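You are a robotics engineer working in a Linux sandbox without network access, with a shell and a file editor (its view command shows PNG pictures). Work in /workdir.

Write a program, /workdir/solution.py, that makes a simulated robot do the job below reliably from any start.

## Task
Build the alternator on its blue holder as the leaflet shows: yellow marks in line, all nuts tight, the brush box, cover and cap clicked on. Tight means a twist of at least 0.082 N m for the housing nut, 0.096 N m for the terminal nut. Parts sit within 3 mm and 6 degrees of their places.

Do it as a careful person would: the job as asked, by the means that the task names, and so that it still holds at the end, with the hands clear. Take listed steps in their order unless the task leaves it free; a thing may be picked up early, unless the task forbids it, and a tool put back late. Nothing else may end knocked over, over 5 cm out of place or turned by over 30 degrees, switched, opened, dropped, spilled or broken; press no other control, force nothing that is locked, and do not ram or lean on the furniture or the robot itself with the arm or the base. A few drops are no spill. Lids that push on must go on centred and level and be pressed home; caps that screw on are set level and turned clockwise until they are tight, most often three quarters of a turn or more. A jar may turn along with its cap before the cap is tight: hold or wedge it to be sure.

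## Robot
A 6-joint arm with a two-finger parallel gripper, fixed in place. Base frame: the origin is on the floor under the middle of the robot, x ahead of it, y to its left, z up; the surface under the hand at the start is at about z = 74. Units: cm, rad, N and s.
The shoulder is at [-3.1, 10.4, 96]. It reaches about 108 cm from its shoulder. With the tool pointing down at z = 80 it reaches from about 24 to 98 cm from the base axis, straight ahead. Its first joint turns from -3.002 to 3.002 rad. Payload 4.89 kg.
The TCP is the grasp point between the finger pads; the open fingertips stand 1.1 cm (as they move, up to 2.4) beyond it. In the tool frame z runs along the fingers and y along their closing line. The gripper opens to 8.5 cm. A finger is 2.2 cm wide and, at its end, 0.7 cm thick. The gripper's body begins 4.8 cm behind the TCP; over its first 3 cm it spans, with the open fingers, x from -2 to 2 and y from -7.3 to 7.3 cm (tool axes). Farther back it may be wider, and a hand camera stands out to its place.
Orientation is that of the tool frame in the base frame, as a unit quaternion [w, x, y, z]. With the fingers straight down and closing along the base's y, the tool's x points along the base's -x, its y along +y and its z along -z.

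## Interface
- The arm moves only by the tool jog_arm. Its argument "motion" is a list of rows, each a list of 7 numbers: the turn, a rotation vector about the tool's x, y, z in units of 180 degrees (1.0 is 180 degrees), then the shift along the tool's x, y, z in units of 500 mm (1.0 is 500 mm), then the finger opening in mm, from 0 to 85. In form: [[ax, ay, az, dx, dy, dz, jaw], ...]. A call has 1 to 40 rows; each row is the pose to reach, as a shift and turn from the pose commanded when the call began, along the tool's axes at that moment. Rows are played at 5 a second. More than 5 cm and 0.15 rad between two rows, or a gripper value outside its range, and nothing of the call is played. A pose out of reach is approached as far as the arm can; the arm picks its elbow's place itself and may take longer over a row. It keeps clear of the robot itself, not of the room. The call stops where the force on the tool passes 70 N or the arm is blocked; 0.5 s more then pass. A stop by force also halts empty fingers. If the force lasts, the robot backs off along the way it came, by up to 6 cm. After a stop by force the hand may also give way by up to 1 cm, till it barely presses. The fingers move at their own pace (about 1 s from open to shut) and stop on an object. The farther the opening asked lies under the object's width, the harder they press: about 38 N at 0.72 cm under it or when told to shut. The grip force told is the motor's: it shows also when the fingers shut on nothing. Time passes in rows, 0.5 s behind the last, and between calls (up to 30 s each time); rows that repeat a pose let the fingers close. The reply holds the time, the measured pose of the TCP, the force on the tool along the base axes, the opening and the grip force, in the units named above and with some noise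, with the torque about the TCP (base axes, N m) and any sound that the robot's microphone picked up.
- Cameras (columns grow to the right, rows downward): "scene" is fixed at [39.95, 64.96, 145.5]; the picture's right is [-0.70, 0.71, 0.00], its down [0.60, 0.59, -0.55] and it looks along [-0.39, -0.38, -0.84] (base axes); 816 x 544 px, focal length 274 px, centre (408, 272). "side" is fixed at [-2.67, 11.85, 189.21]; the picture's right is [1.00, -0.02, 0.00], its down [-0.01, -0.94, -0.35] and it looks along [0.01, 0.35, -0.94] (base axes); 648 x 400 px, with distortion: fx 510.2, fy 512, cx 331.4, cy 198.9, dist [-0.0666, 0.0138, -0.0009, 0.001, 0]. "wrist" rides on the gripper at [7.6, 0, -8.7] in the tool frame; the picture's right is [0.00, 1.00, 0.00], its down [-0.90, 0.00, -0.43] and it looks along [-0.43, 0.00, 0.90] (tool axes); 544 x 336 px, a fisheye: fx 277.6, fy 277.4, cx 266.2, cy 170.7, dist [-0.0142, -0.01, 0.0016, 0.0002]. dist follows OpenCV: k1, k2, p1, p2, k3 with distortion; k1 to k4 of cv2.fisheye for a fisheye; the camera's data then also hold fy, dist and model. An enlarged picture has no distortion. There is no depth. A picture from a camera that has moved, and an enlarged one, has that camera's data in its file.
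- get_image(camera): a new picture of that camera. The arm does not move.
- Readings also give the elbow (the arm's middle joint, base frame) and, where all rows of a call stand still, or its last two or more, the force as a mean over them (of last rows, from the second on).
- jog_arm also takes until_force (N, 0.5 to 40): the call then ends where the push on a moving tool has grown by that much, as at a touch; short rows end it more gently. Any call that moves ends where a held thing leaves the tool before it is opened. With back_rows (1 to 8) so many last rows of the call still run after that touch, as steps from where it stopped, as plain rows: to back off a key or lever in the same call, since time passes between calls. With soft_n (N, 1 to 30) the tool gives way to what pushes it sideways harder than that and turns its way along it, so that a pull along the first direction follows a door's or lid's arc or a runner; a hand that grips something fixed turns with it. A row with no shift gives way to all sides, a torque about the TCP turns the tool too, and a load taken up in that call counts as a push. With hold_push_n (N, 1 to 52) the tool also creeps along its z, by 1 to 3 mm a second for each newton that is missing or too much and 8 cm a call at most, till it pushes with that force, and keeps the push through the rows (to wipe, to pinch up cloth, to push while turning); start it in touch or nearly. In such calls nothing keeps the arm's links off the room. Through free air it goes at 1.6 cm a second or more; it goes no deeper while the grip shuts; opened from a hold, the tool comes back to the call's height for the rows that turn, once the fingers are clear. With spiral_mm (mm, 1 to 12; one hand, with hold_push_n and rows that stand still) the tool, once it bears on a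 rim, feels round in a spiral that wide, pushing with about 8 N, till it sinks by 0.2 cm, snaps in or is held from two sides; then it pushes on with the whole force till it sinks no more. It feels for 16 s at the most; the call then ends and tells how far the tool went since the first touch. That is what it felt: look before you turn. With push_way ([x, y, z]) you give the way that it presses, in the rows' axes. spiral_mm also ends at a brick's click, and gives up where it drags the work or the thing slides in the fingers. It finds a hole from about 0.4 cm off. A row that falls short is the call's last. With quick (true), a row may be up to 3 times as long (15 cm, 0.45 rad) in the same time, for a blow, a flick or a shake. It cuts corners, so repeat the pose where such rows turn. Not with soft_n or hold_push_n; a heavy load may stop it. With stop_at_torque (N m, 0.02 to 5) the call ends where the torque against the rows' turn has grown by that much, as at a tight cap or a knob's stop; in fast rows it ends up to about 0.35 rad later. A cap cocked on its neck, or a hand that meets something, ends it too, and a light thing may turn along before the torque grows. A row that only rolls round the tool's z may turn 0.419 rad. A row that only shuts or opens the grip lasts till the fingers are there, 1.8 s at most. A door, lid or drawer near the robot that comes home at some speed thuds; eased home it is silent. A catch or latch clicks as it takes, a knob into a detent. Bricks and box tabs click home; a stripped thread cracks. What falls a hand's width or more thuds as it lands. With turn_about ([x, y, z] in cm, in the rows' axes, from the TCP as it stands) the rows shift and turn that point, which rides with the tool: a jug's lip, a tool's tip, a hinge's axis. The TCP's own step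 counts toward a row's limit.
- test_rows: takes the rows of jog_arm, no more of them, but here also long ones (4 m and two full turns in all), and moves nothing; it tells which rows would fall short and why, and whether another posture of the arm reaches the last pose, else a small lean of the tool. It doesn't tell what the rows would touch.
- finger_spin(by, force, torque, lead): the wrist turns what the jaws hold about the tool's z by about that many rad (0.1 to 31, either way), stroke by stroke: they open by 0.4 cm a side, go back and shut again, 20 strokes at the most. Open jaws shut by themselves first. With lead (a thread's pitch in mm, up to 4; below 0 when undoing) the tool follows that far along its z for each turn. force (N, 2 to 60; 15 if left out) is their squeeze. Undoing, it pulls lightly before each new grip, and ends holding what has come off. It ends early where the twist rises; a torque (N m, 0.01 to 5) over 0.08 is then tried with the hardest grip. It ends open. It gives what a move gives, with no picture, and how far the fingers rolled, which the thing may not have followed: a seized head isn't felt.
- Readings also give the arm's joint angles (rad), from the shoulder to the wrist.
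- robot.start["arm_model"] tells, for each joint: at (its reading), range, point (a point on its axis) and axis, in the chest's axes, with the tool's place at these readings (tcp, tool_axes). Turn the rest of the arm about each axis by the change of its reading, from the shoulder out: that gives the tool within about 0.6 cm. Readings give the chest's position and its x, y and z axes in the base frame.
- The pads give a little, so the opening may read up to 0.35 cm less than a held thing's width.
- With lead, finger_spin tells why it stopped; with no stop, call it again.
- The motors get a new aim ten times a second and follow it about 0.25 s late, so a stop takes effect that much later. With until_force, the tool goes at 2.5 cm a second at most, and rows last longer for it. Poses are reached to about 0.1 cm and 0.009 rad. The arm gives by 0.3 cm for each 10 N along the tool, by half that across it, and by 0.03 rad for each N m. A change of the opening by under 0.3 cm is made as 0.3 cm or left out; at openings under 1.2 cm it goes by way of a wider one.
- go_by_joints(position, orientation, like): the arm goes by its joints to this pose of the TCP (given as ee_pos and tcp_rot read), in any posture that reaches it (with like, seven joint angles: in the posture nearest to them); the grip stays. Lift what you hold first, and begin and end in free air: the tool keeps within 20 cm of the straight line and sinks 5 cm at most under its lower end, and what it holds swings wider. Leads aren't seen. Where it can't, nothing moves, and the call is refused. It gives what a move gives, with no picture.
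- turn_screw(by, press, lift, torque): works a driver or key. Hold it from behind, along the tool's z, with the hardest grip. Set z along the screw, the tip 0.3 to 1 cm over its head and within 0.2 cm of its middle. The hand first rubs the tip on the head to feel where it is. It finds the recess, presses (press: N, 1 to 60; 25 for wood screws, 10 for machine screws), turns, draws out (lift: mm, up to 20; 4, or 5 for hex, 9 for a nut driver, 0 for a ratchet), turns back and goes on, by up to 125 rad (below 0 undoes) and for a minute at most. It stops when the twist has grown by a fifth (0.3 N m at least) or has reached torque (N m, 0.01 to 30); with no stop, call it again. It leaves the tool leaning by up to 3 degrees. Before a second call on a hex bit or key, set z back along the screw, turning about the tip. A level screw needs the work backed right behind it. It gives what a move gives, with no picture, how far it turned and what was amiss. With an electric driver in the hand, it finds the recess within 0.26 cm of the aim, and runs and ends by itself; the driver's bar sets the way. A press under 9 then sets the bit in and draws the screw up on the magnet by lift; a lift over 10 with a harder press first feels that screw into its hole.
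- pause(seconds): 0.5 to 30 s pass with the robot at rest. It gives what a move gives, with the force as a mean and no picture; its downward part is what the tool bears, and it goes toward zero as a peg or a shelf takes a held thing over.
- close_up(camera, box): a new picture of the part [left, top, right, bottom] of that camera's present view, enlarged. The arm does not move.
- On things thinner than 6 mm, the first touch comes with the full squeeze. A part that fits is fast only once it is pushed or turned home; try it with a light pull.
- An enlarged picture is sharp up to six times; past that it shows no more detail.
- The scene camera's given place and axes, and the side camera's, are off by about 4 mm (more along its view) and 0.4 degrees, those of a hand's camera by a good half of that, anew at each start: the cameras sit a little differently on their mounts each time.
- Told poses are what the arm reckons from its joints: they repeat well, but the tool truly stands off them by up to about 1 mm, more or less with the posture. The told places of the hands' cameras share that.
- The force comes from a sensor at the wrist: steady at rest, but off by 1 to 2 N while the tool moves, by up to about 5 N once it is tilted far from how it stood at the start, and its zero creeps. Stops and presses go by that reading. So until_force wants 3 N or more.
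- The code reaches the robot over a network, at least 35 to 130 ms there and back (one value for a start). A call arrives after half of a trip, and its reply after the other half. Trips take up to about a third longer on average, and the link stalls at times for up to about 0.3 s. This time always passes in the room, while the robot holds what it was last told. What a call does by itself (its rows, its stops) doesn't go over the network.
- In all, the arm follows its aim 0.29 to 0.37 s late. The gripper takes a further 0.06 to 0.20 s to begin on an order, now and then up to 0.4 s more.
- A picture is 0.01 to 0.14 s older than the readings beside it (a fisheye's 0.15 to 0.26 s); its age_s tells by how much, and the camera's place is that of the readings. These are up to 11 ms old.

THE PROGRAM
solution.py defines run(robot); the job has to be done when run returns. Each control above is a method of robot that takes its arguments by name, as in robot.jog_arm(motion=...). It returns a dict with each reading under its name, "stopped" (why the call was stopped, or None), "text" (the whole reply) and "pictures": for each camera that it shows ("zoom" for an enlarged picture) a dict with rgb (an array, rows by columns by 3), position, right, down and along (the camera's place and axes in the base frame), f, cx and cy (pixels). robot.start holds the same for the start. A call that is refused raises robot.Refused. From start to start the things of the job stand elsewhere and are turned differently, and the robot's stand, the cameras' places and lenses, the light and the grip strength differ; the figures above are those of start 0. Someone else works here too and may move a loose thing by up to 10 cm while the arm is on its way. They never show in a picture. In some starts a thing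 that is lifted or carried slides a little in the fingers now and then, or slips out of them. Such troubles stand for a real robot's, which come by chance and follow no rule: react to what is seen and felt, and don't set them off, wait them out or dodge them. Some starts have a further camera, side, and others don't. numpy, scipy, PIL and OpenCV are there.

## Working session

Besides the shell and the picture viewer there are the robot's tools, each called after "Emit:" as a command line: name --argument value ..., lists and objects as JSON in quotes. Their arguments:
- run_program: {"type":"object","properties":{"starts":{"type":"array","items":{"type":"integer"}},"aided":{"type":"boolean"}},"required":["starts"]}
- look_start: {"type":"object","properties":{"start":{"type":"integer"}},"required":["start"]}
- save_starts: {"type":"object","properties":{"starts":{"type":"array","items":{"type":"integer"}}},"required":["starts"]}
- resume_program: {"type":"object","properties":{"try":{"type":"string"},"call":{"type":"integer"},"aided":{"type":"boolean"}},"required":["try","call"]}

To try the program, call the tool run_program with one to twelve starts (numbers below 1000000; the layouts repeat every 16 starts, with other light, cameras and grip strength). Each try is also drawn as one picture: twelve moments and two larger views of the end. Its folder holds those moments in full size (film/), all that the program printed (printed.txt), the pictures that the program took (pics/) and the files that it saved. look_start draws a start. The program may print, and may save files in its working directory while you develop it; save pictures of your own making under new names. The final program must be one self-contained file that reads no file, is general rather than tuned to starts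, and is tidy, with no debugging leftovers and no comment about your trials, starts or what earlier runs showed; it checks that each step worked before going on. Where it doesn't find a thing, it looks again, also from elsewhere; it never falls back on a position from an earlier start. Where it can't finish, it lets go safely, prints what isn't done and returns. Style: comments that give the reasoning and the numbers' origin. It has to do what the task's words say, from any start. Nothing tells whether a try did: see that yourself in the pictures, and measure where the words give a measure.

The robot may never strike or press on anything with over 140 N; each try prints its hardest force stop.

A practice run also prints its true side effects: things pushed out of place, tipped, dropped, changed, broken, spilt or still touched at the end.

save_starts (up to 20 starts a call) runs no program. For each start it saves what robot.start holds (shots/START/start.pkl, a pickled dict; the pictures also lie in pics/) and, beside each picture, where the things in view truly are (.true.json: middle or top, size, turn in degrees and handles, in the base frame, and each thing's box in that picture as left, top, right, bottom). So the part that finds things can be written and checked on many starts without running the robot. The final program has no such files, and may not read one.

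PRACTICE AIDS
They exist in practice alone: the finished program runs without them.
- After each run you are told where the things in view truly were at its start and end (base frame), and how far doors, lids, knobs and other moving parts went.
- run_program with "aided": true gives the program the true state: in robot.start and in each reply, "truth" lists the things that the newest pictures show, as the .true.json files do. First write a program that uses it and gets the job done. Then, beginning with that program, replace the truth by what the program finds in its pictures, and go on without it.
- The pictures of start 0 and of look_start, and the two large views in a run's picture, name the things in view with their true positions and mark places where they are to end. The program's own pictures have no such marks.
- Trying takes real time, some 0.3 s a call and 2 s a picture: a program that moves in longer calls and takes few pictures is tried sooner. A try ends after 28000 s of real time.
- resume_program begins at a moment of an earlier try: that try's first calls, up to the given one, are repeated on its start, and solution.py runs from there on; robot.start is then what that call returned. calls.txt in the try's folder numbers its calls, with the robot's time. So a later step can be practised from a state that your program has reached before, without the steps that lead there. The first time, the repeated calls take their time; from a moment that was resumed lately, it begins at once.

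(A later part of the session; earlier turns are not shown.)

```bash
cd /workdir; cat src/c_vision.py src/c_wmap.py
```

```text
# ------------------------------------------------------------------------------------------
# Vision: outlines are searched for in a picture, then fitted to its edges
# ------------------------------------------------------------------------------------------

def tip_reach(opening):
    """How far the fingertips stand beyond the TCP.  They swing on links 5.7 cm long."""
    return math.sqrt(5.7 ** 2 - (opening / 2 - 0.55) ** 2) - 3.25


def camera_pose(picture):
    axes = np.array([picture[k] for k in ("right", "down", "along")], float).T
    return Pose(picture["position"], turn(rotvec(axes)))


class View:
    """A picture without distortion, and where the hand was when it was taken."""

    def __init__(self, picture, tool=None, opening=0.0, fix=None):
        self.rgb = np.asarray(picture["rgb"])
        self.f, self.centre = picture["f"], np.array([picture["cx"], picture["cy"]])
        self.told = self.camera = camera_pose(picture)
        self.tool, self.opening = tool, opening
        if fix:
            self.correct(fix)
        # The root evens out the contrast of dark and bright parts.
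        self.image = cv2.GaussianBlur(np.sqrt(self.rgb.astype(np.float32) / 255), (0, 0), 1.0)

    def correct(self, fix):
        """`fix` shifts and turns the camera from its told place, along the tool's axes."""
        mount = Pose(self.told.p, self.tool.R)
        self.camera = mount @ fix @ mount.inverse() @ self.told

    def project(self, points):
        q = self.camera.into(points)
        return q[..., :2] / np.maximum(q[..., 2:], 1e-3) * self.f + self.centre

    def scale(self, point):
        """Pixels to a cm at that point."""
        return self.f / max(self.camera.into(point)[2], 1.0)

    def shows(self, points, margin=4):
        """Whether points lie in the picture and not behind a finger (2.2 cm wide)."""
        pixels = self.project(points)
        free = ((pixels > margin) & (pixels < np.array(self.rgb.shape[1::-1]) - 1 - margin)).all(-1)
        if self.tool:
            q, eye = self.tool.into(points), self.tool.into(self.camera.p)
            # The sight line crosses the fingers' near and far faces; does it meet one between?
            shares = [(x - q[..., 0]) / np.maximum(eye[0] - q[..., 0], 1e-3) for x in (-1.15, 1.15)]
            tip = tip_reach(self.opening) + 0.05
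            below = (q[..., 2] - tip) / np.maximum(q[..., 2] - eye[2], 1e-3)
            first, last = np.maximum(np.maximum(shares[0], below), 0), shares[1]
            ends = [q + share[..., None] * (eye - q) for share in (first, last)]
            aside = [np.abs(end[..., 1]) - self.opening / 2 for end in ends]
            free &= ~((last > first) & (aside[0] > -0.08) & (aside[1] < 0.9 + 0.5 * (tip - ends[1][..., 2])))
        return free

    def sample(self, image, points):
        pixels = self.project(points).astype(np.float32)
        return cv2.remap(image, pixels[..., 0], pixels[..., 1], cv2.INTER_LINEAR,
                         borderMode=cv2.BORDER_REPLICATE)

    def edges(self, points, tangents, window):
        """For each point the nearest strong edge across its tangent: normal, offset, strength."""
        pixels = self.project(points)
        along = self.project(points + 0.01 * tangents) - pixels
        along /= np.linalg.norm(along, axis=1, keepdims=True) + 1e-12
        normals = np.c_[-along[:, 1], along[:, 0]]
        steps = np.arange(-window - 2, window + 3)
        profile = 0
        for aside in (-1.5, 0.0, 1.5):
            at = (pixels + aside * along)[:, None] + normals[:, None] * steps[None, :, None]
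            at = at.astype(np.float32)
            profile = profile + cv2.remap(self.image, at[..., 0], at[..., 1], cv2.INTER_LINEAR,
                                          borderMode=cv2.BORDER_REPLICATE) / 3
        slope = np.linalg.norm(profile[:, 2:] - profile[:, :-2], axis=2) / 2
        before, here, after = slope[:, :-2], slope[:, 1:-1], slope[:, 2:]
        peaks = here * (here >= before) * (here >= after)
        best = np.argmax(np.sqrt(peaks) * np.exp(-0.5 * (steps[2:-2] / (0.8 * window)) ** 2), axis=1)
        a, b, c, strength = (v[np.arange(len(best)), best] for v in (before, here, after, peaks))
        offset = steps[2:-2][best] + np.clip(0.5 * (a - c) / np.minimum(a - 2 * b + c, -1e-9), -0.5, 0.5)
        # The wood's grain stays under 0.005 a pixel; the parts' edges have 0.02 and more.
        return normals, offset, np.clip((strength - 0.004) / 0.012, 0, 1)


def visible_edges(shape, pose, view):
    points, tangents = shape.seen_from(pose.into(view.camera.p))
    points, tangents = pose.out(points), tangents @ pose.R.T
    free = view.shows(points)
    return points[free], tangents[free], len(free)


def support(shape, pose, view):
    """The share of the outline in view that lies on an edge of the picture, within 0.3 mm."""
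    points, tangents, count = visible_edges(shape, pose, view)
    if len(points) < 0.25 * count:
        return 0.0
    near = max(1.3, 0.03 * view.scale(points.mean(0)))
    _, offset, strength = view.edges(points, tangents, math.ceil(near) + 2)
    share = float(np.mean(strength * (np.abs(offset) < near)))
    if shape in TOPPLED["rotor"]:
        # By their edges its two ends are much alike, but only one has rings redder than the shaft.
        own = pose @ shape.rest
        x, y, _ = own.into(view.camera.p)
        spots = own.out([[0.6 * heading(math.atan2(y, x) + a) + z * UP for z in (10.8, 12.5, 13.25)]
                         for a in (-0.7, -0.35, 0.0, 0.35, 0.7)])
        red, _, blue = np.log(view.sample(view.rgb, spots) + 6.0).T
        shaft, *rings = np.sort(red - blue)[:, -2]      # beside the white gleam that runs along them
        share *= 0.5 + 0.5 * ramp(max(rings) - shaft, 0.35, 0.6)
    return share


def fit(shape, start, views, slack, windows=(0.2, 0.12, 0.07, 0.05, 0.04), axes=np.eye(3), fix=None):
    """Moves the outline onto the edges of the views, by robust least squares.

    `slack` tells how far the pose may be off: three shifts and three turns along `axes`.  With
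    `fix`, the camera's place on the hand is fitted too, and returned with the pose."""
    pivot = shape.points.mean(0)
    slack = np.r_[slack, [0.3] * 3 + [0.006] * 3] if fix else np.array(slack, float)
    slack = np.maximum(slack, 1e-6)
    total, pose = np.zeros(len(slack)), start
    for window in windows:
        rows, misses, weights, scales = [], [], [], []
        for view in views:
            points, tangents, _ = visible_edges(shape, pose, view)
            if len(points) < 5:
                continue
            reach = max(3, round(window * view.scale(points.mean(0))))
            normals, offset, strength = view.edges(points, tangents, reach)
            q = view.camera.into(points)
            grad = view.f / q[:, 2:] * np.c_[normals, -(normals * q[:, :2]).sum(1) / q[:, 2]]
            push = grad @ view.camera.R.T
            row = [push @ axes, np.cross(points - pose.out(pivot), push) @ axes]
            if fix:
                row += [-push @ view.tool.R, -np.cross(points - view.camera.p, push) @ view.tool.R]
            rows.append(np.hstack(row))
            misses.append(offset)
            weights.append(strength)
            scales.append(np.full(len(offset), max(0.8, reach / 4)))
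        if not rows:
            break
        rows, misses = np.vstack(rows), np.concatenate(misses)
        weights, scales = np.concatenate(weights), np.concatenate(scales)
        step = np.zeros(len(slack))
        for _ in range(6):
            # Neighbouring points err together, so each counts as if it were good to 3 pixels.
            w = weights / (1 + ((misses - rows @ step) / scales) ** 2) / 3.0 ** 2
            step = np.linalg.solve(rows.T @ (rows * w[:, None]) + np.diag(slack ** -2),
                                   rows.T @ (w * misses) - total / slack ** 2)
        total += step
        R = turn(axes @ step[3:6]) @ pose.R
        pose = Pose(pose.out(pivot) + axes @ step[:3] - R @ pivot, R)
        if fix:
            fix = fix @ Pose(step[6:9], turn(step[9:]))
            for view in views:
                view.correct(fix)
    return (pose, fix) if fix else pose


def edge_field(view, centre, z, cell, half):
    """The edges of the picture, seen from above in the plane z, as doubled angles."""
    grid = np.arange(-half, half + 1) * cell
    points = np.dstack([*np.meshgrid(centre[0] + grid, centre[1] + grid), np.full((len(grid),) * 2, z)])
    blur = 0.5 * cell * view.scale([centre[0], centre[1], z])
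    image = view.sample(cv2.GaussianBlur(view.image, (0, 0), blur) if blur > 1 else view.image, points)
    gx, gy = (cv2.Sobel(image, cv2.CV_32F, *d, scale=1 / 8) for d in ((1, 0), (0, 1)))
    # Every clear edge counts alike, so that a glint does not outweigh a whole outline.
    weight = view.shows(points, 1) / ((gx * gx + gy * gy).sum(2) + 0.02 ** 2)
    return [cv2.GaussianBlur(np.float32(term.sum(2) * weight), (0, 0), 0.6)
            for term in (gx * gx - gy * gy, 2 * gx * gy)]


def search(shape, view, centre, radius, count=3, leans=(np.eye(3),), yaws=None):
    """The likeliest poses of a shape within `radius` of `centre`: upright, or with those leans."""
    size = np.linalg.norm(shape.points[:, :2], axis=1).max()
    cell = max(0.04 + 0.018 * size, 1.0 / view.scale(centre))
    reach = math.ceil(radius / cell)
    pad = math.ceil((size + 1.2) / cell)
    low, span = yaws or (0.0, shape.period)
    turns = math.ceil(span * size / (2 * cell)) if span else 1
    poses = [Pose(centre, lean @ turn((low + k * span / turns) * UP)) for lean in leans for k in range(turns)]
    base = centre[2] + np.median(shape.points[:, 2])
    fields, width, eye = {}, 2 * reach + 1, view.camera.p
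    scores = np.zeros((len(poses), width, width), np.float32)
    for k, pose in enumerate(poses):
        points, tangents = shape.seen_from(pose.into(eye))
        ends = [pose.out(points), pose.out(points + 0.01 * tangents)]
        # Each point is looked up in the plane nearest to its height, as the camera sees it there.
        layers = base + 1.5 * np.round((ends[0][:, 2] - base) / 1.5)
        ends = [eye + (p - eye) * ((layers - eye[2]) / (p[:, 2] - eye[2]))[:, None] for p in ends]
        angles = 2 * np.arctan2(*(ends[1] - ends[0])[:, 1::-1].T)
        cells = np.clip(np.round((ends[0] - centre)[:, :2] / cell).astype(int), -pad, pad) + pad
        ways = -np.c_[np.cos(angles), np.sin(angles)] / len(points)
        for z, (i, j), way in zip(layers.tolist(), cells.tolist(), ways.tolist()):
            if z not in fields:
                fields[z] = edge_field(view, centre, z, cell, reach + pad)
            for field, share in zip(fields[z], way):
                cv2.scaleAdd(field[j:j + width, i:i + width], share, scores[k], scores[k])
    found = []
    for _ in range(count):
        k, j, i = np.unravel_index(np.argmax(scores), scores.shape)
        found.append(poses[k].shifted(np.array([i - reach, j - reach, 0]) * cell))
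        scores[np.arange(k - 3, k + 4) % len(poses), max(j - 3, 0):j + 4, max(i - 3, 0):i + 4] = -1
    return found


def mean_support(shape, pose, views):
    return float(np.mean([support(shape, pose, view) for view in views]))


def best_of(shape, poses, views):
    """The pose that fits the views best, after its support."""
    return max(((mean_support(shape, pose, views), pose) for pose in poses), key=lambda pair: pair[0])


def find(shape, views, centre, radius):
    """The best fitting level pose near `centre`, with its support."""
    poses = [fit(shape, pose, views, shape.on_bench, (0.3, 0.2, 0.12, 0.07, 0.05, 0.04)[not shape.tilt:])
             for view in views for pose in search(shape, view, centre, radius)]
    return best_of(shape, poses, views)


def fit_held(shape, pose, view):
    """Between the pads a part can shift along them, swing, and turn about the fingers' axis."""
    return fit(shape, pose, [view], (0.1, 0.02, 0.2, 0.005, 0.04, 0.05), axes=view.tool.R)


def find_held(shape, old, view, expected):
    """Like `find`, for a part in the fingers that had the pose `old` and the support `expected`."""
    # It may slide by 0.5 cm and 0.15 rad any way; a heavy part may sink farther.
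    spins = [(0, 0, spin) for spin in (0.0, 0.07, -0.07, 0.14, -0.14) if shape.period or not spin]
    shifts = [(x, 0, z) for x in (0.0, 0.3, -0.3) for z in np.arange(-0.6, 1.7, 0.2)]
    tool, best = view.tool, (support(shape, old, view), old)
    # A turn about its own axis hardly spoils the cover's outline, so such turns are always tried.
    for slides in (([(0, 0, 0)], spins), (shifts, spins + [(0, 0.12, 0), (0, -0.12, 0)])):
        guesses = [tool @ Pose(p, turn(r)) @ tool.inverse() @ old for p, r in itertools.product(*slides)]
        score, pose = best_of(shape, [fit_held(shape, guess, view) for guess in guesses], [view])
        if score > best[0] + 0.06:
            best = score, pose
        if best[0] > 0.9 * expected:
            break
    return best


def find_anyhow(shape, views, last, radius, heights):
    """Poses at any tilt, near the one that a part had before it fell, with its foot between those heights."""
    size = np.linalg.norm(shape.points[:, :2], axis=1).max()
    # Small round parts may stand at any slant; the others lie nearly level, or toppled.
    rings = 2 if shape.tilt or shape.period and size < 4 else 6 if size < 2 else 3
    unit = min(0.27, 1.2 / shape.size)
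    slants = [[turn(k * unit * heading(a)) for a in every(2 * PI / n)]
              for k, n in enumerate((1, 6, 10, 14, 18, 20)[:rings])]
    yaws = (last.yaw - 0.6, 1.2) if size > 4 and shape.period and not shape.tilt else None      # big parts hardly spin
    step, slack, poses = np.clip(3.0 / size, 0.9, 2.4), (0.5, 0.5, 0.5, 0.15, 0.15, 0.2), []
    for z, view, leans in itertools.product(np.arange(heights[0], heights[1] + step, step), views, slants):
        for pose in search(shape, view, np.r_[last.p[:2], z], radius, 2, leans, yaws):
            # One view tells the sight line on which it lies; all of them, how far along that line.
            pose = fit(shape, pose, [view], (0.3, 0.3, 0.1, 0.1, 0.1, 0.1), (0.25, 0.15, 0.08))
            sight = pose.out(shape.middle) - view.camera.p
            poses.append(best_of(shape, [pose.shifted(sight * dz / sight[2])
                                         for dz in np.arange(-0.6 * step, 0.6 * step, 0.12)], views))
    poses = [fit(shape, pose, views, slack) for _, pose in sorted(poses, key=lambda pair: -pair[0])[:10]]
    return sorted(((mean_support(shape, pose, views), pose) for pose in poses), key=lambda pair: -pair[0])

# ------------------------------------------------------------------------------------------
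# The bench from above: colours tell where to look for each part, and what stands in the way
# ------------------------------------------------------------------------------------------

LOG = []  #D
WOOD, GREY, PALE, DARK, BRASS, COPPER, RED, BLUE = range(8)

# For each part, plainest first: the height of its face, the radius from which on the bench is
# bare, and rings round its axis: (colour, inner radius, outer radius, share of that colour).
LOOKS = {
    "slip ring housing": (3.5, 7.2, [(PALE, 1.2, 5.3, 1.0)]),
    "drive end housing": (2.5, 7.2, [(PALE, 1.0, 5.3, 0.7)]),
    "cover": (3.5, 6.2, [(DARK, 0.0, 5.1, 0.9)]),
    "stator": (4.2, 6.0, [(COPPER, 3.95, 4.6, 0.8)]),
    "rectifier": (1.0, 5.4, [(GREY, 2.4, 4.6, 0.5), (RED, 2.6, 3.6, 0.1), (WOOD, 0.0, 1.8, 0.8)]),
    "rotor": (8.3, 4.8, [(GREY, 0.0, 3.6, 1.0), (DARK, 2.4, 3.6, 0.25)]),
    "regulator": (1.0, 2.5, [(BLUE, 0.0, 1.7, 0.5)]),
    "bush": (1.8, 1.9, [(RED, 0.0, 0.9, 1.0)]),
    "brush box": (1.8, 3.3, [(COPPER, 0.0, 1.2, 1.0)]),
    "large bearing": (1.0, 2.5, [(GREY, 0.8, 1.7, 1.0), (DARK, 1.1, 1.4, 0.3), (PALE, 0.8, 1.7, 0.15)]),
    "sleeve": (0.8, 2.4, [(GREY, 1.0, 1.6, 0.7)]),
    "small bearing": (0.8, 2.1, [(RED, 0.7, 1.3, 0.7)]),
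    "housing nut": (0.8, 1.5, [(BRASS, 0.0, 0.7, 0.55)]),
    "cap": (1.0, 1.6, [(DARK, 0.0, 0.7, 0.8)]),
    "terminal nut": (0.8, 1.6, [(COPPER, 0.0, 0.8, 0.3)]),
}
TOPPLED_LOOKS = {**LOOKS, "rotor": (5.0, 8.0, [(GREY, 0.0, 2.8, 1.0)])}


def tints(view):
    """Red over green, blue over green and brightness, as logarithms: a cast only shifts them."""
    logs = np.log(cv2.GaussianBlur(view.rgb.astype(np.float32), (0, 0), 0.8) + 6)
    return np.dstack([logs[..., 0] - logs[..., 1], logs[..., 2] - logs[..., 1], logs[..., 1]])


def wood_tint(views, spots):
    """Most of the spots are bare bench, so their median is the wood."""
    return np.median(np.vstack([view.sample(tints(view), spots[None])[view.shows(spots[None])]
                                for view in views]), axis=0)


def colour_maps(view, wood):
    """How far each pixel is of each colour, from 0 to 255.  Sheen pales a colour but keeps its hue."""
    red, blue, light = (tints(view) - wood).transpose(2, 0, 1)
    bare = np.hypot(red, blue) < 0.06
    light = light - (np.median(light[bare]) if bare.mean() > 0.02 else 0)     # exposure varies
    red, blue = red + 0.165, blue - 0.185                                       # wood against steel
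    depth, hue = np.hypot(red, blue), np.degrees(np.arctan2(-blue, red))

    def of_hue(middle, half, least):
        return ramp(np.abs(hue - middle), half + 5, half - 3) * ramp(depth, 0.7 * least, least)

    # Where red is overexposed, copper turns yellow.
    unclipped = ramp(cv2.GaussianBlur(view.rgb[..., 0], (0, 0), 0.8).astype(np.float32), 240, 220)

    # Seen from straight above, copper gleams in the wood's own colour, but brighter than its grain gets.
    coarse = np.clip(128 + 80 * light[::4, ::4], 0, 255).astype(np.uint8)
    around = cv2.resize(cv2.medianBlur(coarse, 15), light.shape[::-1]) / 80 - 1.6
    gleam = ramp(light - around, 0.12, 0.2) * of_hue(47, 16, 0.12)
    grey = ramp(depth, 0.13, 0.08)
    # Wooden blocks are of a deeper colour than the bench, or brighter for their depth.
    bench = of_hue(47, 14, 0.12) * ramp(depth + 0.22 * np.maximum(light, -0.2), 0.41, 0.36)
    maps = [bench * (1 - gleam), grey, grey * ramp(light, -0.25, 0.1), grey * ramp(light, 0.0, -0.25),
            of_hue(80, 16, 0.25) * unclipped, np.maximum(of_hue(42, 16, 0.48), 0.5 * gleam),
            of_hue(0, 16, 0.22), of_hue(-125, 35, 0.25)]
    return np.dstack([np.uint8(255 * share) for share in maps])


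def blue_spots(pictures, shoulder, height):
    """Places within reach where a fixed camera shows a blue patch amid wood, the likeliest first."""
    grid = np.arange(-100.0, 100.0)
    points = np.dstack([*np.meshgrid(grid, grid), np.full((200, 200), height + 1.5)])
    away = np.linalg.norm((points - shoulder)[..., :2], axis=2)
    score = np.zeros(away.shape)
    for name in set(pictures) - {"wrist"}:
        view = View(pictures[name])
        red, green, blue = np.log(view.sample(view.rgb, points).astype(np.float32) + 8).transpose(2, 0, 1)
        shown = view.shows(points).astype(np.float32)
        patch = cv2.GaussianBlur(shown * (blue - red > 0.35) * (blue - green > 0.08), (0, 0), 4)
        wood = cv2.GaussianBlur(shown * (red - blue > 0.15) * (red > green), (0, 0), 12)
        score += patch * (0.05 + wood) * (away > 35) * (away < 90)
    while score.max() > 0.04:
        best = points[np.unravel_index(score.argmax(), score.shape)]
        yield best - 1.5 * UP
        score[np.linalg.norm(points - best, axis=2) < 14] = 0


class Chart:
    """Views from several places, laid over one another in the holder's frame."""

    CELL = 0.2

    def __init__(self, views, frame, spots, wood):
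        self.views, self.frame = views, frame
        self.colours = [colour_maps(view, wood) for view in views]
        self.bare = [cv2.erode(cv2.medianBlur(np.ascontiguousarray(colours[..., WOOD]), 5), np.ones((7, 7)))
                     for colours in self.colours]
        spots = frame.into(spots)
        self.low, self.high = np.round(spots.min(0)) - 12, np.round(spots.max(0)) + 12
        self.planes = {}
        self.tops = self.carve()
        # The leaflet, with its pictures of parts, and the wall are all that is both tall and wide.
        tall = cv2.morphologyEx((self.tops > 25).astype(np.uint8), cv2.MORPH_OPEN, np.ones((3, 3)))
        _, labels, stats, _ = cv2.connectedComponentsWithStats(tall)
        self.walls = (tall > 0) & (stats[labels, cv2.CC_STAT_AREA] > 150)
        self.from_walls = cv2.resize(cv2.distanceTransform((~self.walls).astype(np.uint8), cv2.DIST_L2, 5),
                                     self.grid(0.0, self.CELL).shape[1::-1])

    def grid(self, z, cell):
        x, y = np.meshgrid(*(np.arange(a + cell / 2, b, cell) for a, b in zip(self.low[:2], self.high[:2])))
        return self.frame.out(np.dstack([x, y, np.full(x.shape, z)]))

    def plane(self, z):
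        """The mean colours at a height, and where any of the views shows bare bench through it."""
        if z not in self.planes:
            points = self.grid(z, self.CELL)
            total, weights, empty = np.zeros((*points.shape[:2], 8), np.float32), 0.01, 0
            for view, colours, bare in zip(self.views, self.colours, self.bare):
                way = view.camera.p - points
                weight = np.float32(view.shows(points) * way[..., 2] ** 2 / (way ** 2).sum(2))
                total += weight[..., None] * np.dstack([view.sample(colours[..., k:k + 4], points) for k in (0, 4)])
                weights += weight
                empty = np.maximum(empty, view.sample(bare, points) * (weight > 0))
            self.planes[z] = np.uint8(total / weights[..., None]), empty
        return [image / np.float32(255) for image in self.planes[z]]

    def inside(self, circles, cell):
        """The cells of the grid that lie in any of the circles (x, y, radius)."""
        mask = np.zeros(self.grid(0.0, cell).shape[:2], np.uint8)
        for x, y, radius in circles:
            middle = (self.frame.into([x, y, self.frame.p[2]]) - self.low)[:2] / cell - 0.5
            cv2.circle(mask, [int(v) for v in 16 * middle], int(16 * radius / cell), 1, -1, shift=4)
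        return mask

    def ring_mean(self, image, inner, outer):
        steps = np.arange(-round(outer / self.CELL), round(outer / self.CELL) + 1) * self.CELL
        r = np.hypot(*np.meshgrid(steps, steps))
        ring = ((r >= inner) & (r <= outer)).astype(np.float32)
        return cv2.filter2D(image.astype(np.float32), -1, ring / ring.sum(), borderType=cv2.BORDER_CONSTANT)

    def likely_places(self, looks, taken):
        """The places whose colours suit a part's looks best, outside the taken circles (x, y, radius)."""
        z, clear, rings = looks
        colours, empty = self.plane(z)
        points = self.grid(0.0, self.CELL)
        known = self.inside(taken, self.CELL)
        # A part stands by itself, and no view sees the bench through its face.
        around = self.ring_mean(np.maximum(np.maximum(empty, known), 0.5 * (self.from_walls < 1.5)), clear, clear + 0.8)
        score = (self.from_walls > 0.6 * clear) * (1 - known) * ramp(around, *((0.2, 0.5) if clear > 4 else (0.6, 0.9)))
        score *= ramp(self.ring_mean(1 - empty, *rings[0][1:3]), 0.2, 0.7 * rings[0][3] + 0.2)
        for colour, inner, outer, share in rings:
            mean = self.ring_mean(colours[..., colour] * (1 - known * (z < 5)), inner, outer)
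            score *= ramp(mean, 0, share) * (0.95 + 0.05 * mean)
        while score.max() > 0.1:
            best = np.unravel_index(score.argmax(), score.shape)
            yield float(score[best]), points[best]
            score[np.linalg.norm(points - points[best], axis=2) < max(2.0, rings[0][2])] = 0

    def pick(self, name, shapes, taken):
        """The best of a part's shapes and its pose, by colours and outline together; or no pose."""
        best, choice = 0.15, (shapes[0], None)
        for shape in shapes:
            looks = (TOPPLED_LOOKS if shape.tilt else LOOKS)[name]
            # The grey floor along the bench's edge yields many false places for the grey parts.
            for colours, place in itertools.islice(self.likely_places(looks, taken), 40):
                if colours > best:
                    outline, pose = self.check(shape, place)
                    LOG.append((name, shape.tilt, colours, outline, place.copy()))  #D
                    if outline > 0.45 and colours * outline > best:
                        best, choice = colours * outline, (shape, pose)
        return choice

    def check(self, shape, place):
        """Fits an outline near a place, in the best views of it."""
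        points = place + shape.points
        views = [view for view in self.views if view.shows(points).mean() > 0.85]
        views = sorted(views, key=lambda view: norm((view.camera.p - place)[:2]))[:3]
        if not views:
            return 0.0, None
        reach = 0.6 + 0.2 * np.abs(shape.points[:, :2]).max()
        poses = [fit(shape, pose, views[:1], shape.on_bench) for pose in search(shape, views[0], place, reach, 2)]
        # The views disagree by a few mm until the camera is calibrated, so each fits on its own.
        scores = [np.mean([support(shape, fit(shape, pose, [view], shape.on_bench, (0.3, 0.15, 0.08)), view)
                           for view in views]) for pose in poses]
        return max(scores), poses[int(np.argmax(scores))]

    def carve(self):
        """How high things stand on each square cm: all room is free through which bare wood shows."""
        layers = [self.grid(z, 1.0) for z in np.arange(0.5, 28.0)]
        free, shown = np.zeros(np.shape(layers)[:3], bool), False
        for view, bare in zip(self.views, self.bare):
            for k, layer in enumerate(layers):
                free[k] |= view.shows(layer) & (view.sample(bare, layer) > 0.8 * 255)
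            shown |= view.shows(layers[0], 12)
        shown = cv2.erode(shown.astype(np.uint8), np.ones((5, 5)))
        tops = (np.cumprod(~free, axis=0).sum(0) * shown).astype(np.uint8)
        # Brown pictures on the leaflet pass for wood and cut slits into it; those are filled.
        return np.where(tops > 0, cv2.morphologyEx(tops, cv2.MORPH_CLOSE, np.ones((5, 5))), 0)

    def block(self):
        """The columns of the wooden block for the rotor, if it shows.  Carving makes it thrice as tall as it is."""
        feet, bulk = self.grid(0.0, 1.0), cv2.blur(((self.tops > 3) & ~self.walls).astype(np.float32), (9, 9))
        for _ in range(8):
            place = feet[np.unravel_index(bulk.argmax(), bulk.shape)]
            score, pose = self.check(SHAPES["block"], place)
            if score > 0.8:
                say("block", self.frame.into(pose.p), score)  #D
                return SHAPES["block"].columns(pose)
            bulk[np.linalg.norm(feet - place, axis=2) < 5] = 0
        return np.zeros((0, 4))

    def obstacles(self, known):
        """Columns for all that stands outside the known circles.  Mere fringes of those are dropped."""
        block = self.block()
        rest = (self.tops > 0) * (1 - self.inside(np.vstack([known, block[:, :3] + [0, 0, 1.2]]), 1.0))
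        rest = (rest > 0) & (cv2.dilate(cv2.erode(rest, np.ones((2, 2))), np.ones((3, 3))) > 0)
        feet, tops = self.grid(0.0, 1.0), self.tops.astype(float)
        # No wood shows above the leaflet, so its slope is added here: it leans back by 30 degrees.
        y = self.frame.into(feet)[..., 1]
        behind = self.walls & (y > 0)
        if behind.any():
            fronts = np.where(behind, y, np.inf).min(0)[behind.any(0)]
            slope = 1.0 + 1.73 * np.maximum(y - np.percentile(fronts, 20), 0)
            near = (cv2.dilate(behind.astype(np.uint8), np.ones((1, 13))) > 0) & (slope > 1)
            tops = np.where(behind, slope, np.where(near, np.minimum(tops, slope), tops))
        return np.vstack([block, np.c_[feet[rest][:, :2], np.full(rest.sum(), 0.7), (feet[..., 2] + tops)[rest]]])
```

```bash
cd /workdir; cat src/d_arm.py src/e_part.py
```

```text
# ------------------------------------------------------------------------------------------
# The arm: paths, guarded moves and the fingers
# ------------------------------------------------------------------------------------------

WIDE_OPEN = 8.5
ROW_SHIFT, ROW_TURN = 4.5, 0.14     # a little under the 5 cm and 0.15 rad that a row may take
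ROLL_LIMIT = 2.85                   # the last joint ends at 3.05 rad
HARD_GRIP = 0.8                     # this far under a thing's width the fingers press with all of 38 N
# The joints move in steps, so the readings scatter this much round the commanded pose.
SCATTER = np.diag([0.035, 0.035, 0.035, 0.0025, 0.0025, 0.004]) ** 2
LINK_SKIN = 5.0 * np.array([-UP] + [heading(a) - 0.5 * UP for a in every(PI / 3)])      # links are 9 cm thick


def hand_pose(p, yaw):
    """Fingers straight down.  The camera looks along heading(yaw); they close across it."""
    return Pose(p, turn(yaw * UP) @ np.diag([-1.0, 1.0, -1.0]))


def hand_yaw(pose):
    return Pose(R=pose.R * [-1, 1, -1]).yaw


@functools.lru_cache(maxsize=None)
def hand_points(opening, step=0.7):
    """Points all over fingers, knuckles, palm, wrist and what it carries, in the tool frame."""
    tip, half = tip_reach(opening), opening / 2

    def steps(a, b):
        return np.linspace(a, b, 1 + math.ceil(abs(b - a) / step))

    def frame(x0, x1, y0, y1, z):
        return ([(x, y, z) for x in steps(x0, x1) for y in (y0, y1, -y0, -y1)]
                + [(x, side * y, z) for x in (x0, x1) for y in steps(y0, y1) for side in (-1, 1)])

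    # Cuts through a finger, from its root to its tip: z, half its width, its inner and outer y.
    cuts = np.array([(-9.5, 2.0, 0.0, 5.5), (-6.2, 2.0, 0.0, 6.3 + half / 4), (tip - 4.6, 2.0, half, half + 3.1),
                     (tip - 4.0, 2.0, half, half + 2.6), (tip - 3.4, 1.4, half, half + 2.0),
                     (tip - 2.2, 1.1, half, half + 1.0), (tip, 1.1, half, half + 0.8)])
    points = []
    for z in np.r_[steps(-9.5, tip), cuts[:, 0]]:
        wide, inner, outer = (np.interp(z, cuts[:, 0], cuts[:, k]) for k in (1, 2, 3))
        points += frame(-wide, wide, inner, outer, z)
    for z, r in ((-6.5, 3.8), (-9.0, 4.0), (-12.0, 4.6), (-16.0, 5.0), (-20.0, 5.5), (-25.0, 6.5)):
        points += [r * heading(a / r) + z * UP for a in steps(0, 2 * PI * r)]
    for z in (-7.8, -12.0):     # the camera on its bracket, and the box opposite to it
        points += [(x, y, z) for x in steps(3.7, 10.4) for y in steps(-2.6, 2.6)]
        points += [(x, y, z) for x in steps(-5.7, -3.7) for y in steps(-1.9, 1.9)]
    return np.unique(np.round(points, 2), axis=0)


def beside(points, columns):
    """The columns (x, y, radius, top) near the points, and each point's distance from their walls."""
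    low, high, reach = points[:, :2].min(0), points[:, :2].max(0), columns[:, 2:3] + 2.0
    near = ((columns[:, :2] > low - reach) & (columns[:, :2] < high + reach)).all(1)
    columns = columns[near & (columns[:, 3] > points[:, 2].min() - 2.0)]
    return columns, cdist(points[:, :2], columns[:, :2]) - columns[:, 2]


def gap(points, columns):
    """How near the points come to any of the columns, up to 2 cm."""
    columns, aside = beside(points, columns)
    return float(np.maximum(aside, points[:, 2:] - columns[:, 3]).min(initial=2.0))


def lift_needed(points, columns):
    """How far the points must rise to pass the columns by 2 cm."""
    columns, aside = beside(points, columns)
    return float((columns[:, 3] + 2.0 - points[:, 2:])[aside < 2.0].max(initial=0.0))


class Arm:
    def __init__(self, robot):
        self.robot = robot
        self.snapped = False                            # whether a click was heard since this was cleared
        self.read(robot.start)
        self.aim, self.doubt = self.tool, SCATTER       # the commanded pose, and its covariance
        self.jaw = WIDE_OPEN                            # the opening asked for
        self.shoulder = np.array(robot.start["chest position"]) + robot.start["arm_model"]["point"][0]

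    def read(self, reply):
        w, x, y, z = reply["tcp_rot"]
        self.tool = Pose(reply["ee_pos"], Rotation.from_quat([x, y, z, w]).as_matrix())
        self.opening = reply["grip_width"]
        self.force = np.array(reply.get("mean force", reply["ft_force"]), float)
        self.torque = np.array(reply["wrist_torque"], float)
        self.stopped = reply["stopped"] or ""
        self.snapped |= "snap" in str(reply.get("heard", ""))
        self.heard = str(reply.get("heard", ""))  #D
        self.short = any(key.startswith("out of reach") for key in reply)

    # From the arm model: the wrist's centre lies 24.2 cm behind the TCP, 13.33 cm beside the
    # arm's plane and 9.97 cm from the forearm's end; upper arm and forearm are 42.5 and 39.2 cm long.

    def _wrist(self, p, way):
        """For fingers at p that point along `way`: the tool's x at no roll, and the forearm's end."""
        wrist = p - 24.2 * way - self.shoulder
        first = math.atan2(wrist[1], wrist[0]) - math.asin(min(1.0, 13.33 / norm(wrist[:2])))
        across = heading(first + PI / 2)
        link = np.cross(across, way)
        link /= norm(link)
        return link, wrist + 9.97 * link - 13.33 * across

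    def roll(self, pose):
        """The last joint's angle at that pose."""
        link, _ = self._wrist(pose.p, pose.R[:, 2])
        return math.atan2(np.cross(link, pose.R[:, 0]) @ pose.R[:, 2], link @ pose.R[:, 0])

    def rolled(self, p, roll, way=-UP):
        x = turn(roll * way) @ self._wrist(np.asarray(p, float), way)[0]
        return Pose(p, np.array([x, np.cross(way, x), way]).T)

    def spare_reach(self, pose):
        return 80.5 - norm(self._wrist(pose.p, pose.R[:, 2])[1])

    def links(self, pose):
        """Points on the underside of wrist and forearm, which hang low when the hand leans."""
        link, end = self._wrist(pose.p, pose.R[:, 2])
        wrist, across = pose.out([0, 0, -24.2]) - self.shoulder, np.cross(UP, end) / norm(end[:2])
        along = (norm(end) ** 2 + 42.5 ** 2 - 39.2 ** 2) / (2 * norm(end))
        elbow = (along * end + math.sqrt(max(0.0, 42.5 ** 2 - along ** 2)) * np.cross(end, across)) / norm(end)
        axis = np.vstack([np.linspace(wrist - 2 * link, wrist + 9.97 * link, 4),
                          np.linspace(wrist + 9.97 * link, end - 2 * across, 5), np.linspace(end, elbow, 10)])
        return (self.shoulder + axis[:, None] + LINK_SKIN).reshape(-1, 3)

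    def reaches(self, pose):
        return self.spare_reach(pose) > 0 and abs(self.roll(pose)) < ROLL_LIMIT

    def polar(self, p):
        x, y, _ = p - self.shoulder
        return math.hypot(x, y), math.atan2(y, x)

    def _rows(self, poses, jaws):
        back = self.aim.inverse()
        steps = [back @ pose for pose in poses]
        return [[*map(float, rotvec(step.R) / PI), *map(float, step.p / 50), 10.0 * float(jaw)]
                for step, jaw in zip(steps, jaws)]

    def _track(self, aim):
        """Rows count from the commanded pose, which is not told: a Kalman filter follows it."""
        swing = np.eye(6)
        swing[:3, 3:] = np.cross(np.eye(3), aim.p - self.aim.p).T
        self.aim, self.doubt = aim, swing @ self.doubt @ swing.T + 0.03 * SCATTER
        if norm(self.force[:2]) < 2.5 and self.force[2] < 3.0:      # nothing bends the arm
            gain = self.doubt @ np.linalg.inv(self.doubt + SCATTER)
            step = gain @ np.r_[self.tool.p - aim.p, rotvec(self.tool.R @ aim.R.T)]
            self.aim = Pose(aim.p + step[:3], turn(step[3:]) @ aim.R)
            self.doubt = self.doubt - gain @ self.doubt

    def _lose_track(self):
        """After the robot has steered by itself.  It gives by 0.03 cm for each newton."""
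        self.aim, self.doubt = self.tool.shifted(-0.03 * max(self.force[2], 0) * UP), 25 * SCATTER

    def _send(self, poses, jaws, **how):
        self.read(self.robot.jog_arm(motion=self._rows(poses, jaws), **how))
        way = poses[-1].p - self.aim.p
        if "on the row's line" in self.stopped and norm(way) > 0.01:
            self._track(Pose(self.aim.p + way * ((self.tool.p - self.aim.p) @ way) / (way @ way), poses[-1].R))
        elif self.stopped or self.short or "hold_push_n" in how:
            self._lose_track()
        else:
            self._track(poses[-1])
        return not (self.stopped or self.short)

    def play(self, poses, **how):
        """Plays poses as rows.  Tells whether all were played."""
        while poses:
            poses = self.line(self.aim, poses[0], 4.95, 0.149) + poses[1:]
            if not self._send(poses[:40], [self.jaw] * 40, **how):
                return False
            poses = poses[40:]
        return True

    @staticmethod
    def line(start, goal, shift=ROW_SHIFT, angle=ROW_TURN):
        way, spin = goal.p - start.p, rotvec(goal.R @ start.R.T)
        n = max(1, math.ceil(norm(way) / shift), math.ceil(norm(spin) / angle))
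        return [Pose(start.p + way * k / n, turn(spin * k / n) @ start.R) for k in range(1, n + 1)]

    def move(self, goal, shift=ROW_SHIFT):
        """Straight through free air."""
        self.follow(self.line(self.aim, goal, shift))

    def feel(self, goal, force=5.0, shift=0.25):
        """Straight to the goal or to a touch.  Tells whether it got there."""
        return self.play(self.line(self.aim, goal, shift, 0.05), until_force=force)

    def press(self, force, rows=6, **how):
        self.play([self.aim] * rows, hold_push_n=force, **how)

    def rest(self, seconds=0.5):
        self.read(self.robot.pause(seconds=seconds))

    def fingers(self, opening):
        self.jaw = min(WIDE_OPEN, max(0.0, opening))
        self.play([self.aim] * 2)

    @staticmethod
    def rolls(start, angle):
        """Rows that only roll, and so may turn by 0.419 rad each.  Clockwise from above is positive."""
        n = max(1, math.ceil(abs(angle) / 0.41))
        return [start @ Pose.level((0, 0, 0), angle * k / n) for k in range(1, n + 1)]

    def stroke(self, angle, **how):
        """Rolls with the fingers shut.  Tells whether it went all the way."""
        return self._send(self.rolls(self.aim, angle), [self.jaw] * 40, **how)

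    def regrip(self, goal, wide, tight):
        """Opens, shifts and rolls to the goal, and shuts again."""
        roll = self.roll(self.aim)
        start = self.rolled(goal.p, roll)
        rolls = self.rolls(start, self.roll(goal) - roll)
        self.jaw = tight
        # The arm follows 0.3 s late: one row at rest lets it arrive before the fingers do.
        return self._send([self.aim, start] + rolls + [rolls[-1]] * 2, [wide] * (len(rolls) + 3) + [tight])

    def route(self, goal, columns, points, near, far, swing):
        """A path round the base, between the radii near and far, that rises just enough to clear the columns.

        A far end is left or approached at a slant, by that swing in bearing."""
        ends = []
        for pose in (self.aim, goal):
            r, bearing = self.polar(pose.p)
            ends.append(np.r_[r, bearing, self.roll(pose), turn(-bearing * UP) @ pose.R[:, 2]])
        out = [np.r_[np.clip(end[0], near, far), end[1] + swing * (end[0] > far), end[2:]] for end in ends]
        track = [ends[0]]
        for a, b in zip([ends[0]] + out, out + [ends[1]]):
            change = np.abs(b - a)
            n = math.ceil(max(math.hypot(change[0], change[1] * max(a[0], b[0])) / 3.2,
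                              (abs(b[1] - a[1] - b[2] + a[2]) + norm(change[3:])) / 0.125) - 1e-6)
            track += [a + (b - a) * k / n for k in range(1, n + 1)]
        poses = []
        for r, bearing, roll, *way in track:
            p = (self.shoulder + r * heading(bearing)) * [1, 1, 0] + min(self.aim.p[2], goal.p[2]) * UP
            pose = self.rolled(p, roll, turn(bearing * UP) @ way / norm(way))
            poses.append(pose.raised(max(lift_needed(pose.out(points), columns),
                                         lift_needed(self.links(pose), columns) - 1.5)))
        need = np.array([self.aim.p[2]] + [pose.p[2] for pose in poses] + [goal.p[2]])
        # One hump; each height is taken a step early and left a step late, as the arm cuts corners.
        need = np.maximum(np.maximum(need[:-2], need[2:]), need[1:-1])
        heights = np.minimum(np.maximum.accumulate(need), np.maximum.accumulate(need[::-1])[::-1])
        path, last = [], self.aim
        for pose, z in zip(poses, heights):
            pose = pose.raised(z - pose.p[2])
            path += self.line(last, pose, 4.8, 0.145)
            last = pose
        return path + self.line(last, goal, 3.0)

    def passable(self, path):
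        """The stretch is reckoned here; whether the robot is in its own way, only the robot knows."""
        if min(map(self.spare_reach, path)) < -0.3:
            return False
        places = [self.polar(pose.p) for pose in path]
        if all(r > 52 and abs(bearing) < 2.4 for r, bearing in places) and all(pose.R[2, 2] < -0.99 for pose in path):
            return True
        rows = np.array(self._rows(path[::-math.ceil(len(path) / 40)][::-1], [self.jaw] * 40))
        # The test takes turns literally, so past 180 degrees they must go on instead of flipping over.
        for last, row in zip(rows, rows[1:]):
            if last[:3] @ row[:3] < -0.25:
                row[:3] *= 1 - 2 / norm(row[:3])
        return "would fall short" not in self.robot.test_rows(motion=rows.tolist())["text"]

    def plan(self, goal, columns, load=np.zeros((0, 3)), then=()):
        """A path to the goal from which the poses `then` can be reached too, or None."""
        points = np.vstack([hand_points(round(self.jaw, 1), 1.5), hand_points(round(self.opening, 1), 1.5), load])
        for detour in ((0, 200, 0), (45, 200, 0), (55, 200, 0), (50, 68, 0), (50, 68, 0.3), (50, 68, -0.3)):
            path = self.route(goal, columns, points, *detour)
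            if self.passable(path + list(then)):
                return path + [goal]
        return None

    def follow(self, path):
        if path is None:
            raise Trouble("there is no way for the arm")
        if not self.play(path):
            raise Trouble(f"the arm did not get through: {self.stopped or 'out of reach'}")


class Eye:
    """The wrist camera."""

    def __init__(self, robot, arm):
        self.robot, self.arm = robot, arm
        picture = robot.start["pictures"]["wrist"]
        self.lens = {key: picture[key] for key in ("f", "fy", "cx", "cy", "dist")}
        self.size = np.array(picture["rgb"].shape[1::-1])
        self.mount = arm.tool.inverse() @ camera_pose(picture)
        self.fix = Pose()

    def look(self, point, radius):
        """An enlarged picture of all that lies within `radius` of a point."""
        q = (self.arm.tool @ self.mount).into(point)
        off = math.atan2(norm(q[:2]), q[2])
        bent = off * (1 + sum(k * off ** (2 * n + 2) for n, k in enumerate(self.lens["dist"])))
        middle = bent * q[:2] / max(norm(q[:2]), 1e-9) * [self.lens["f"], self.lens["fy"]]
        middle = np.clip(middle + [self.lens["cx"], self.lens["cy"]], 10, self.size - 10)
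        # Past six times, an enlargement shows nothing more.
        half = max(self.lens["f"] * math.atan(radius / norm(q)), self.size[0] / 12)
        half = np.minimum(half, np.minimum(middle, self.size - middle))
        return self.enlarge([*(middle - half), *(middle + half)])

    def enlarge(self, box):
        picture = self.robot.close_up(camera="wrist", box=[int(round(v)) for v in box])["pictures"]["zoom"]
        return View(picture, self.arm.tool, self.arm.opening, self.fix)

    def look_around(self):
        """Two overlapping pictures of the upper two thirds of the view, which the fingers leave free."""
        width, height = self.size
        return [self.enlarge([width * left, 0, width * (left + 0.48), height * 0.68]) for left in (0.08, 0.43)]

    def takes_in(self, hand, points):
        """Which points `look_around` would show well from that pose of the hand."""
        x, y, z = (hand @ self.mount).into(points).T
        return (np.abs(x) < 0.72 * z) & (y > -0.58 * z) & (y < 0.08 * z)


# ------------------------------------------------------------------------------------------
# The parts: where the fingers take them and where they belong
# ------------------------------------------------------------------------------------------

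class Grip:
    """Where the fingers take a part: its width there, their tips' height, and the hand's yaws."""

    def __init__(self, width, tips, yaws=(0.0,), at=(0, 0), spare=1.2):
        self.width, self.tips, self.yaws, self.at, self.spare = width, tips, yaws, at, spare

    def hand(self, yaw, lean=0.0):
        """The hand in the part's frame.  It leans about the closing line, so the pads stay flat on the part."""
        tips = hand_pose((*self.at, self.tips + 0.4 * abs(math.sin(lean))), yaw) @ Pose(R=turn([0, lean, 0]))
        # When leaning, the tips' low corner comes 0.4 cm from the part's middle, or it would miss a flat part.
        return tips @ Pose((0.7 * np.sign(lean), 0, -tip_reach(self.width)))


TERMINAL_WAY = math.atan2(TERMINAL[1], TERMINAL[0])
SQUARE = every(PI / 2)                      # between the four studs
PAST_TERMINAL = every(PI, TERMINAL_WAY)     # the hand's narrow side towards the terminal stud

# The first grip is the one to build with; the others serve to fetch a part from an awkward place.
GRIPS = {
    "drive end housing": [Grip(4.5, 0.65, SQUARE, spare=1.0), Grip(0.56, 7.0, every(PI / 6), STUDS[0]),
                          Grip(0.56, 7.0, every(PI / 6), STUDS[2])],
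    "large bearing": [Grip(3.5, 0.45)],
    # Too wide to span.  Its weight prises the fingers off its wall unless they reach far down the core.
    "stator": [Grip(1.25, 1.15, every(PI), (0, 4.36), spare=1.4)],
    "rotor": [Grip(1.2, 9.9, spare=2.0)],
    "small bearing": [Grip(2.8, 0.2)],
    "sleeve": [Grip(3.3, 0.2)],
    "slip ring housing": [Grip(2.9, 3.7, PAST_TERMINAL), Grip(0.57, 6.5, every(PI / 12), TERMINAL, spare=1.6)],
    "housing nut": [Grip(1.19, 0.25, [PI / 2], spare=1.0), Grip(1.19, 0.65, [PI / 2], spare=0.8)],
    "regulator": [Grip(1.39, 0.25)],
    "rectifier": [Grip(1.68, 1.2, every(PI / 6), TERMINAL)],
    "brush box": [Grip(3.7, 1.0, every(PI), (0, -0.71)),
                  Grip(2.28, 0.4, np.add.outer(every(PI, PI / 2), [-0.4, -0.2, 0, 0.2, 0.4]).ravel(), spare=1.0)],
    "cover": [Grip(3.37, 3.55, PAST_TERMINAL), Grip(3.37, 3.55, every(PI / 12))],
    "bush": [Grip(2.08, 1.65)],
    "terminal nut": [Grip(1.41, 0.45, [PI / 2], spare=1.0)],          # high, to clear the cover's boss
    "cap": [Grip(1.49, 0.4)],
}

# A toppled part is taken across its axis: its width there, and that point in its own frame.
TOPPLED_GRIPS = {"rotor": (1.2, (0, 0, 12.0)), "sleeve": (3.3, (0, 0, 0.42)), "housing nut": (1.37, (0, 0, 0.55)),
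                 "regulator": (3.4, (0, 0, 0.45)), "brush box": (3.7, (0, -0.71, 0.85)), "bush": (2.08, (0, 0, 1.9)),
                 "terminal nut": (1.63, (0, 0, 0.45)), "cap": (1.49, (0, 0, 0.8))}

# Where each part belongs: the height of its foot over the holder's, its place, how it may be
# turned (for round parts: the hand's yaw), and from how high above it is lowered.
SEATS = {
    "drive end housing": (3.6, (0, 0), [0.0], 3.0),
    "large bearing": (4.05, (0, 0), SQUARE, 2.0),
    "stator": (5.55, (0, 0), SQUARE, 8.5),
    "rotor": (1.05, (0, 0), SQUARE, 9.0),
    "small bearing": (10.5, (0, 0), SQUARE, 5.0),
    "sleeve": (10.55, (0, 0), SQUARE, 5.0),
    "slip ring housing": (8.47, (0, 0), [0.0], 7.0),
    "housing nut": (12.02, None, None, 3.0),
    "regulator": (12.03, REGULATOR_AT, every(PI), 1.8),
    "rectifier": (12.03, (0, 0), [0.0], 8.2),
    "brush box": (13.1, (0, 0), [0.0], 2.6),
    "cover": (12.03, (0, 0), [0.0], 4.2),
    "bush": (14.0, TERMINAL, PAST_TERMINAL, 6.2),
    "terminal nut": (16.3, TERMINAL, None, 4.0),
    "cap": (17.48, TERMINAL, PAST_TERMINAL, 3.0),
}


class Part:
    def __init__(self, name, pose=None):
        self.name, self.pose = name, pose
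        self.shape = SHAPES[name]
        self.built = False
        self.stud, self.tight = None, False     # of a nut
        self.lost = False                       # whether it had to be searched for, and so may lie any way up
        self.missed = []                        # places where a close look did not find it
        self.bumped = []                        # poses of the hand in which the fingers did not get it

    def bumps(self, hand):
        """How often the hand has failed in about that pose, or in the one turned by half a turn."""
        return sum(norm(hand.p - old.p) < 0.7 and abs(np.diag(hand.R.T @ old.R)).min() > 0.96 for old in self.bumped)

    def grips(self):
        if not self.shape.tilt:
            return GRIPS[self.name]
        width, point = TOPPLED_GRIPS[self.name]
        x, y, z = self.shape.rest.out(point)
        return [Grip(width, max(0.15, z - 1.0), every(PI), (x, y), spare=1.6)]

    def tipped(self):
        """Its shape once the hand has tipped it towards upright."""
        return self.shape.tilt and self.shape.halfway or SHAPES[self.name]

    def in_the_way(self, grip, points):
        """Whether the part's own studs, or the body of a toppled rotor, would meet those points of the hand."""
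        own = SHAPES[self.name].columns(Pose())
        if self.shape.tilt:
            return gap(self.shape.rest.into(points), own[own[:, 2] > 2]) < 0.2
        return gap(points, own[(own[:, 3] > grip.tips + 3) & (np.linalg.norm(own[:, :2] - grip.at, axis=1) > 1)]) < 0.4

    def columns(self):
        return self.shape.columns(self.pose)

    def footprint(self, margin):
        """Circles round it.  The taller it is, the farther its image spreads in slanting views."""
        columns = self.columns()
        return np.c_[columns[:, :2], columns[:, 2] + margin + 0.15 * np.minimum(columns[:, 3] - self.pose.p[2], 5)]

    def alike(self):
        """All the poses in which it stands just the same."""
        return [self.pose @ Pose.level((0, 0, 0), a) for a in every(self.shape.period or PI / 12)]

    def stand_ins(self):
        """Level poses about the middle of a small part that lies awkwardly, each with what speaks against it.

        Upright fingers can pinch it as if it lay so; best low down, and along the line about which it tilts."""
        if self.shape.period or self.shape.size > 2.5:
            return []
        half = self.shape.height / 2
        return [(Pose.level(self.pose.out([0, 0, half]) + (up - half) * UP, a),
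                 1.5 * up + 2 * abs(self.pose.R[:, 2] @ heading(a + PI / 2)))
                for up in (0.0, 0.15, 0.3, 0.45) for a in every(PI / 18)]
```

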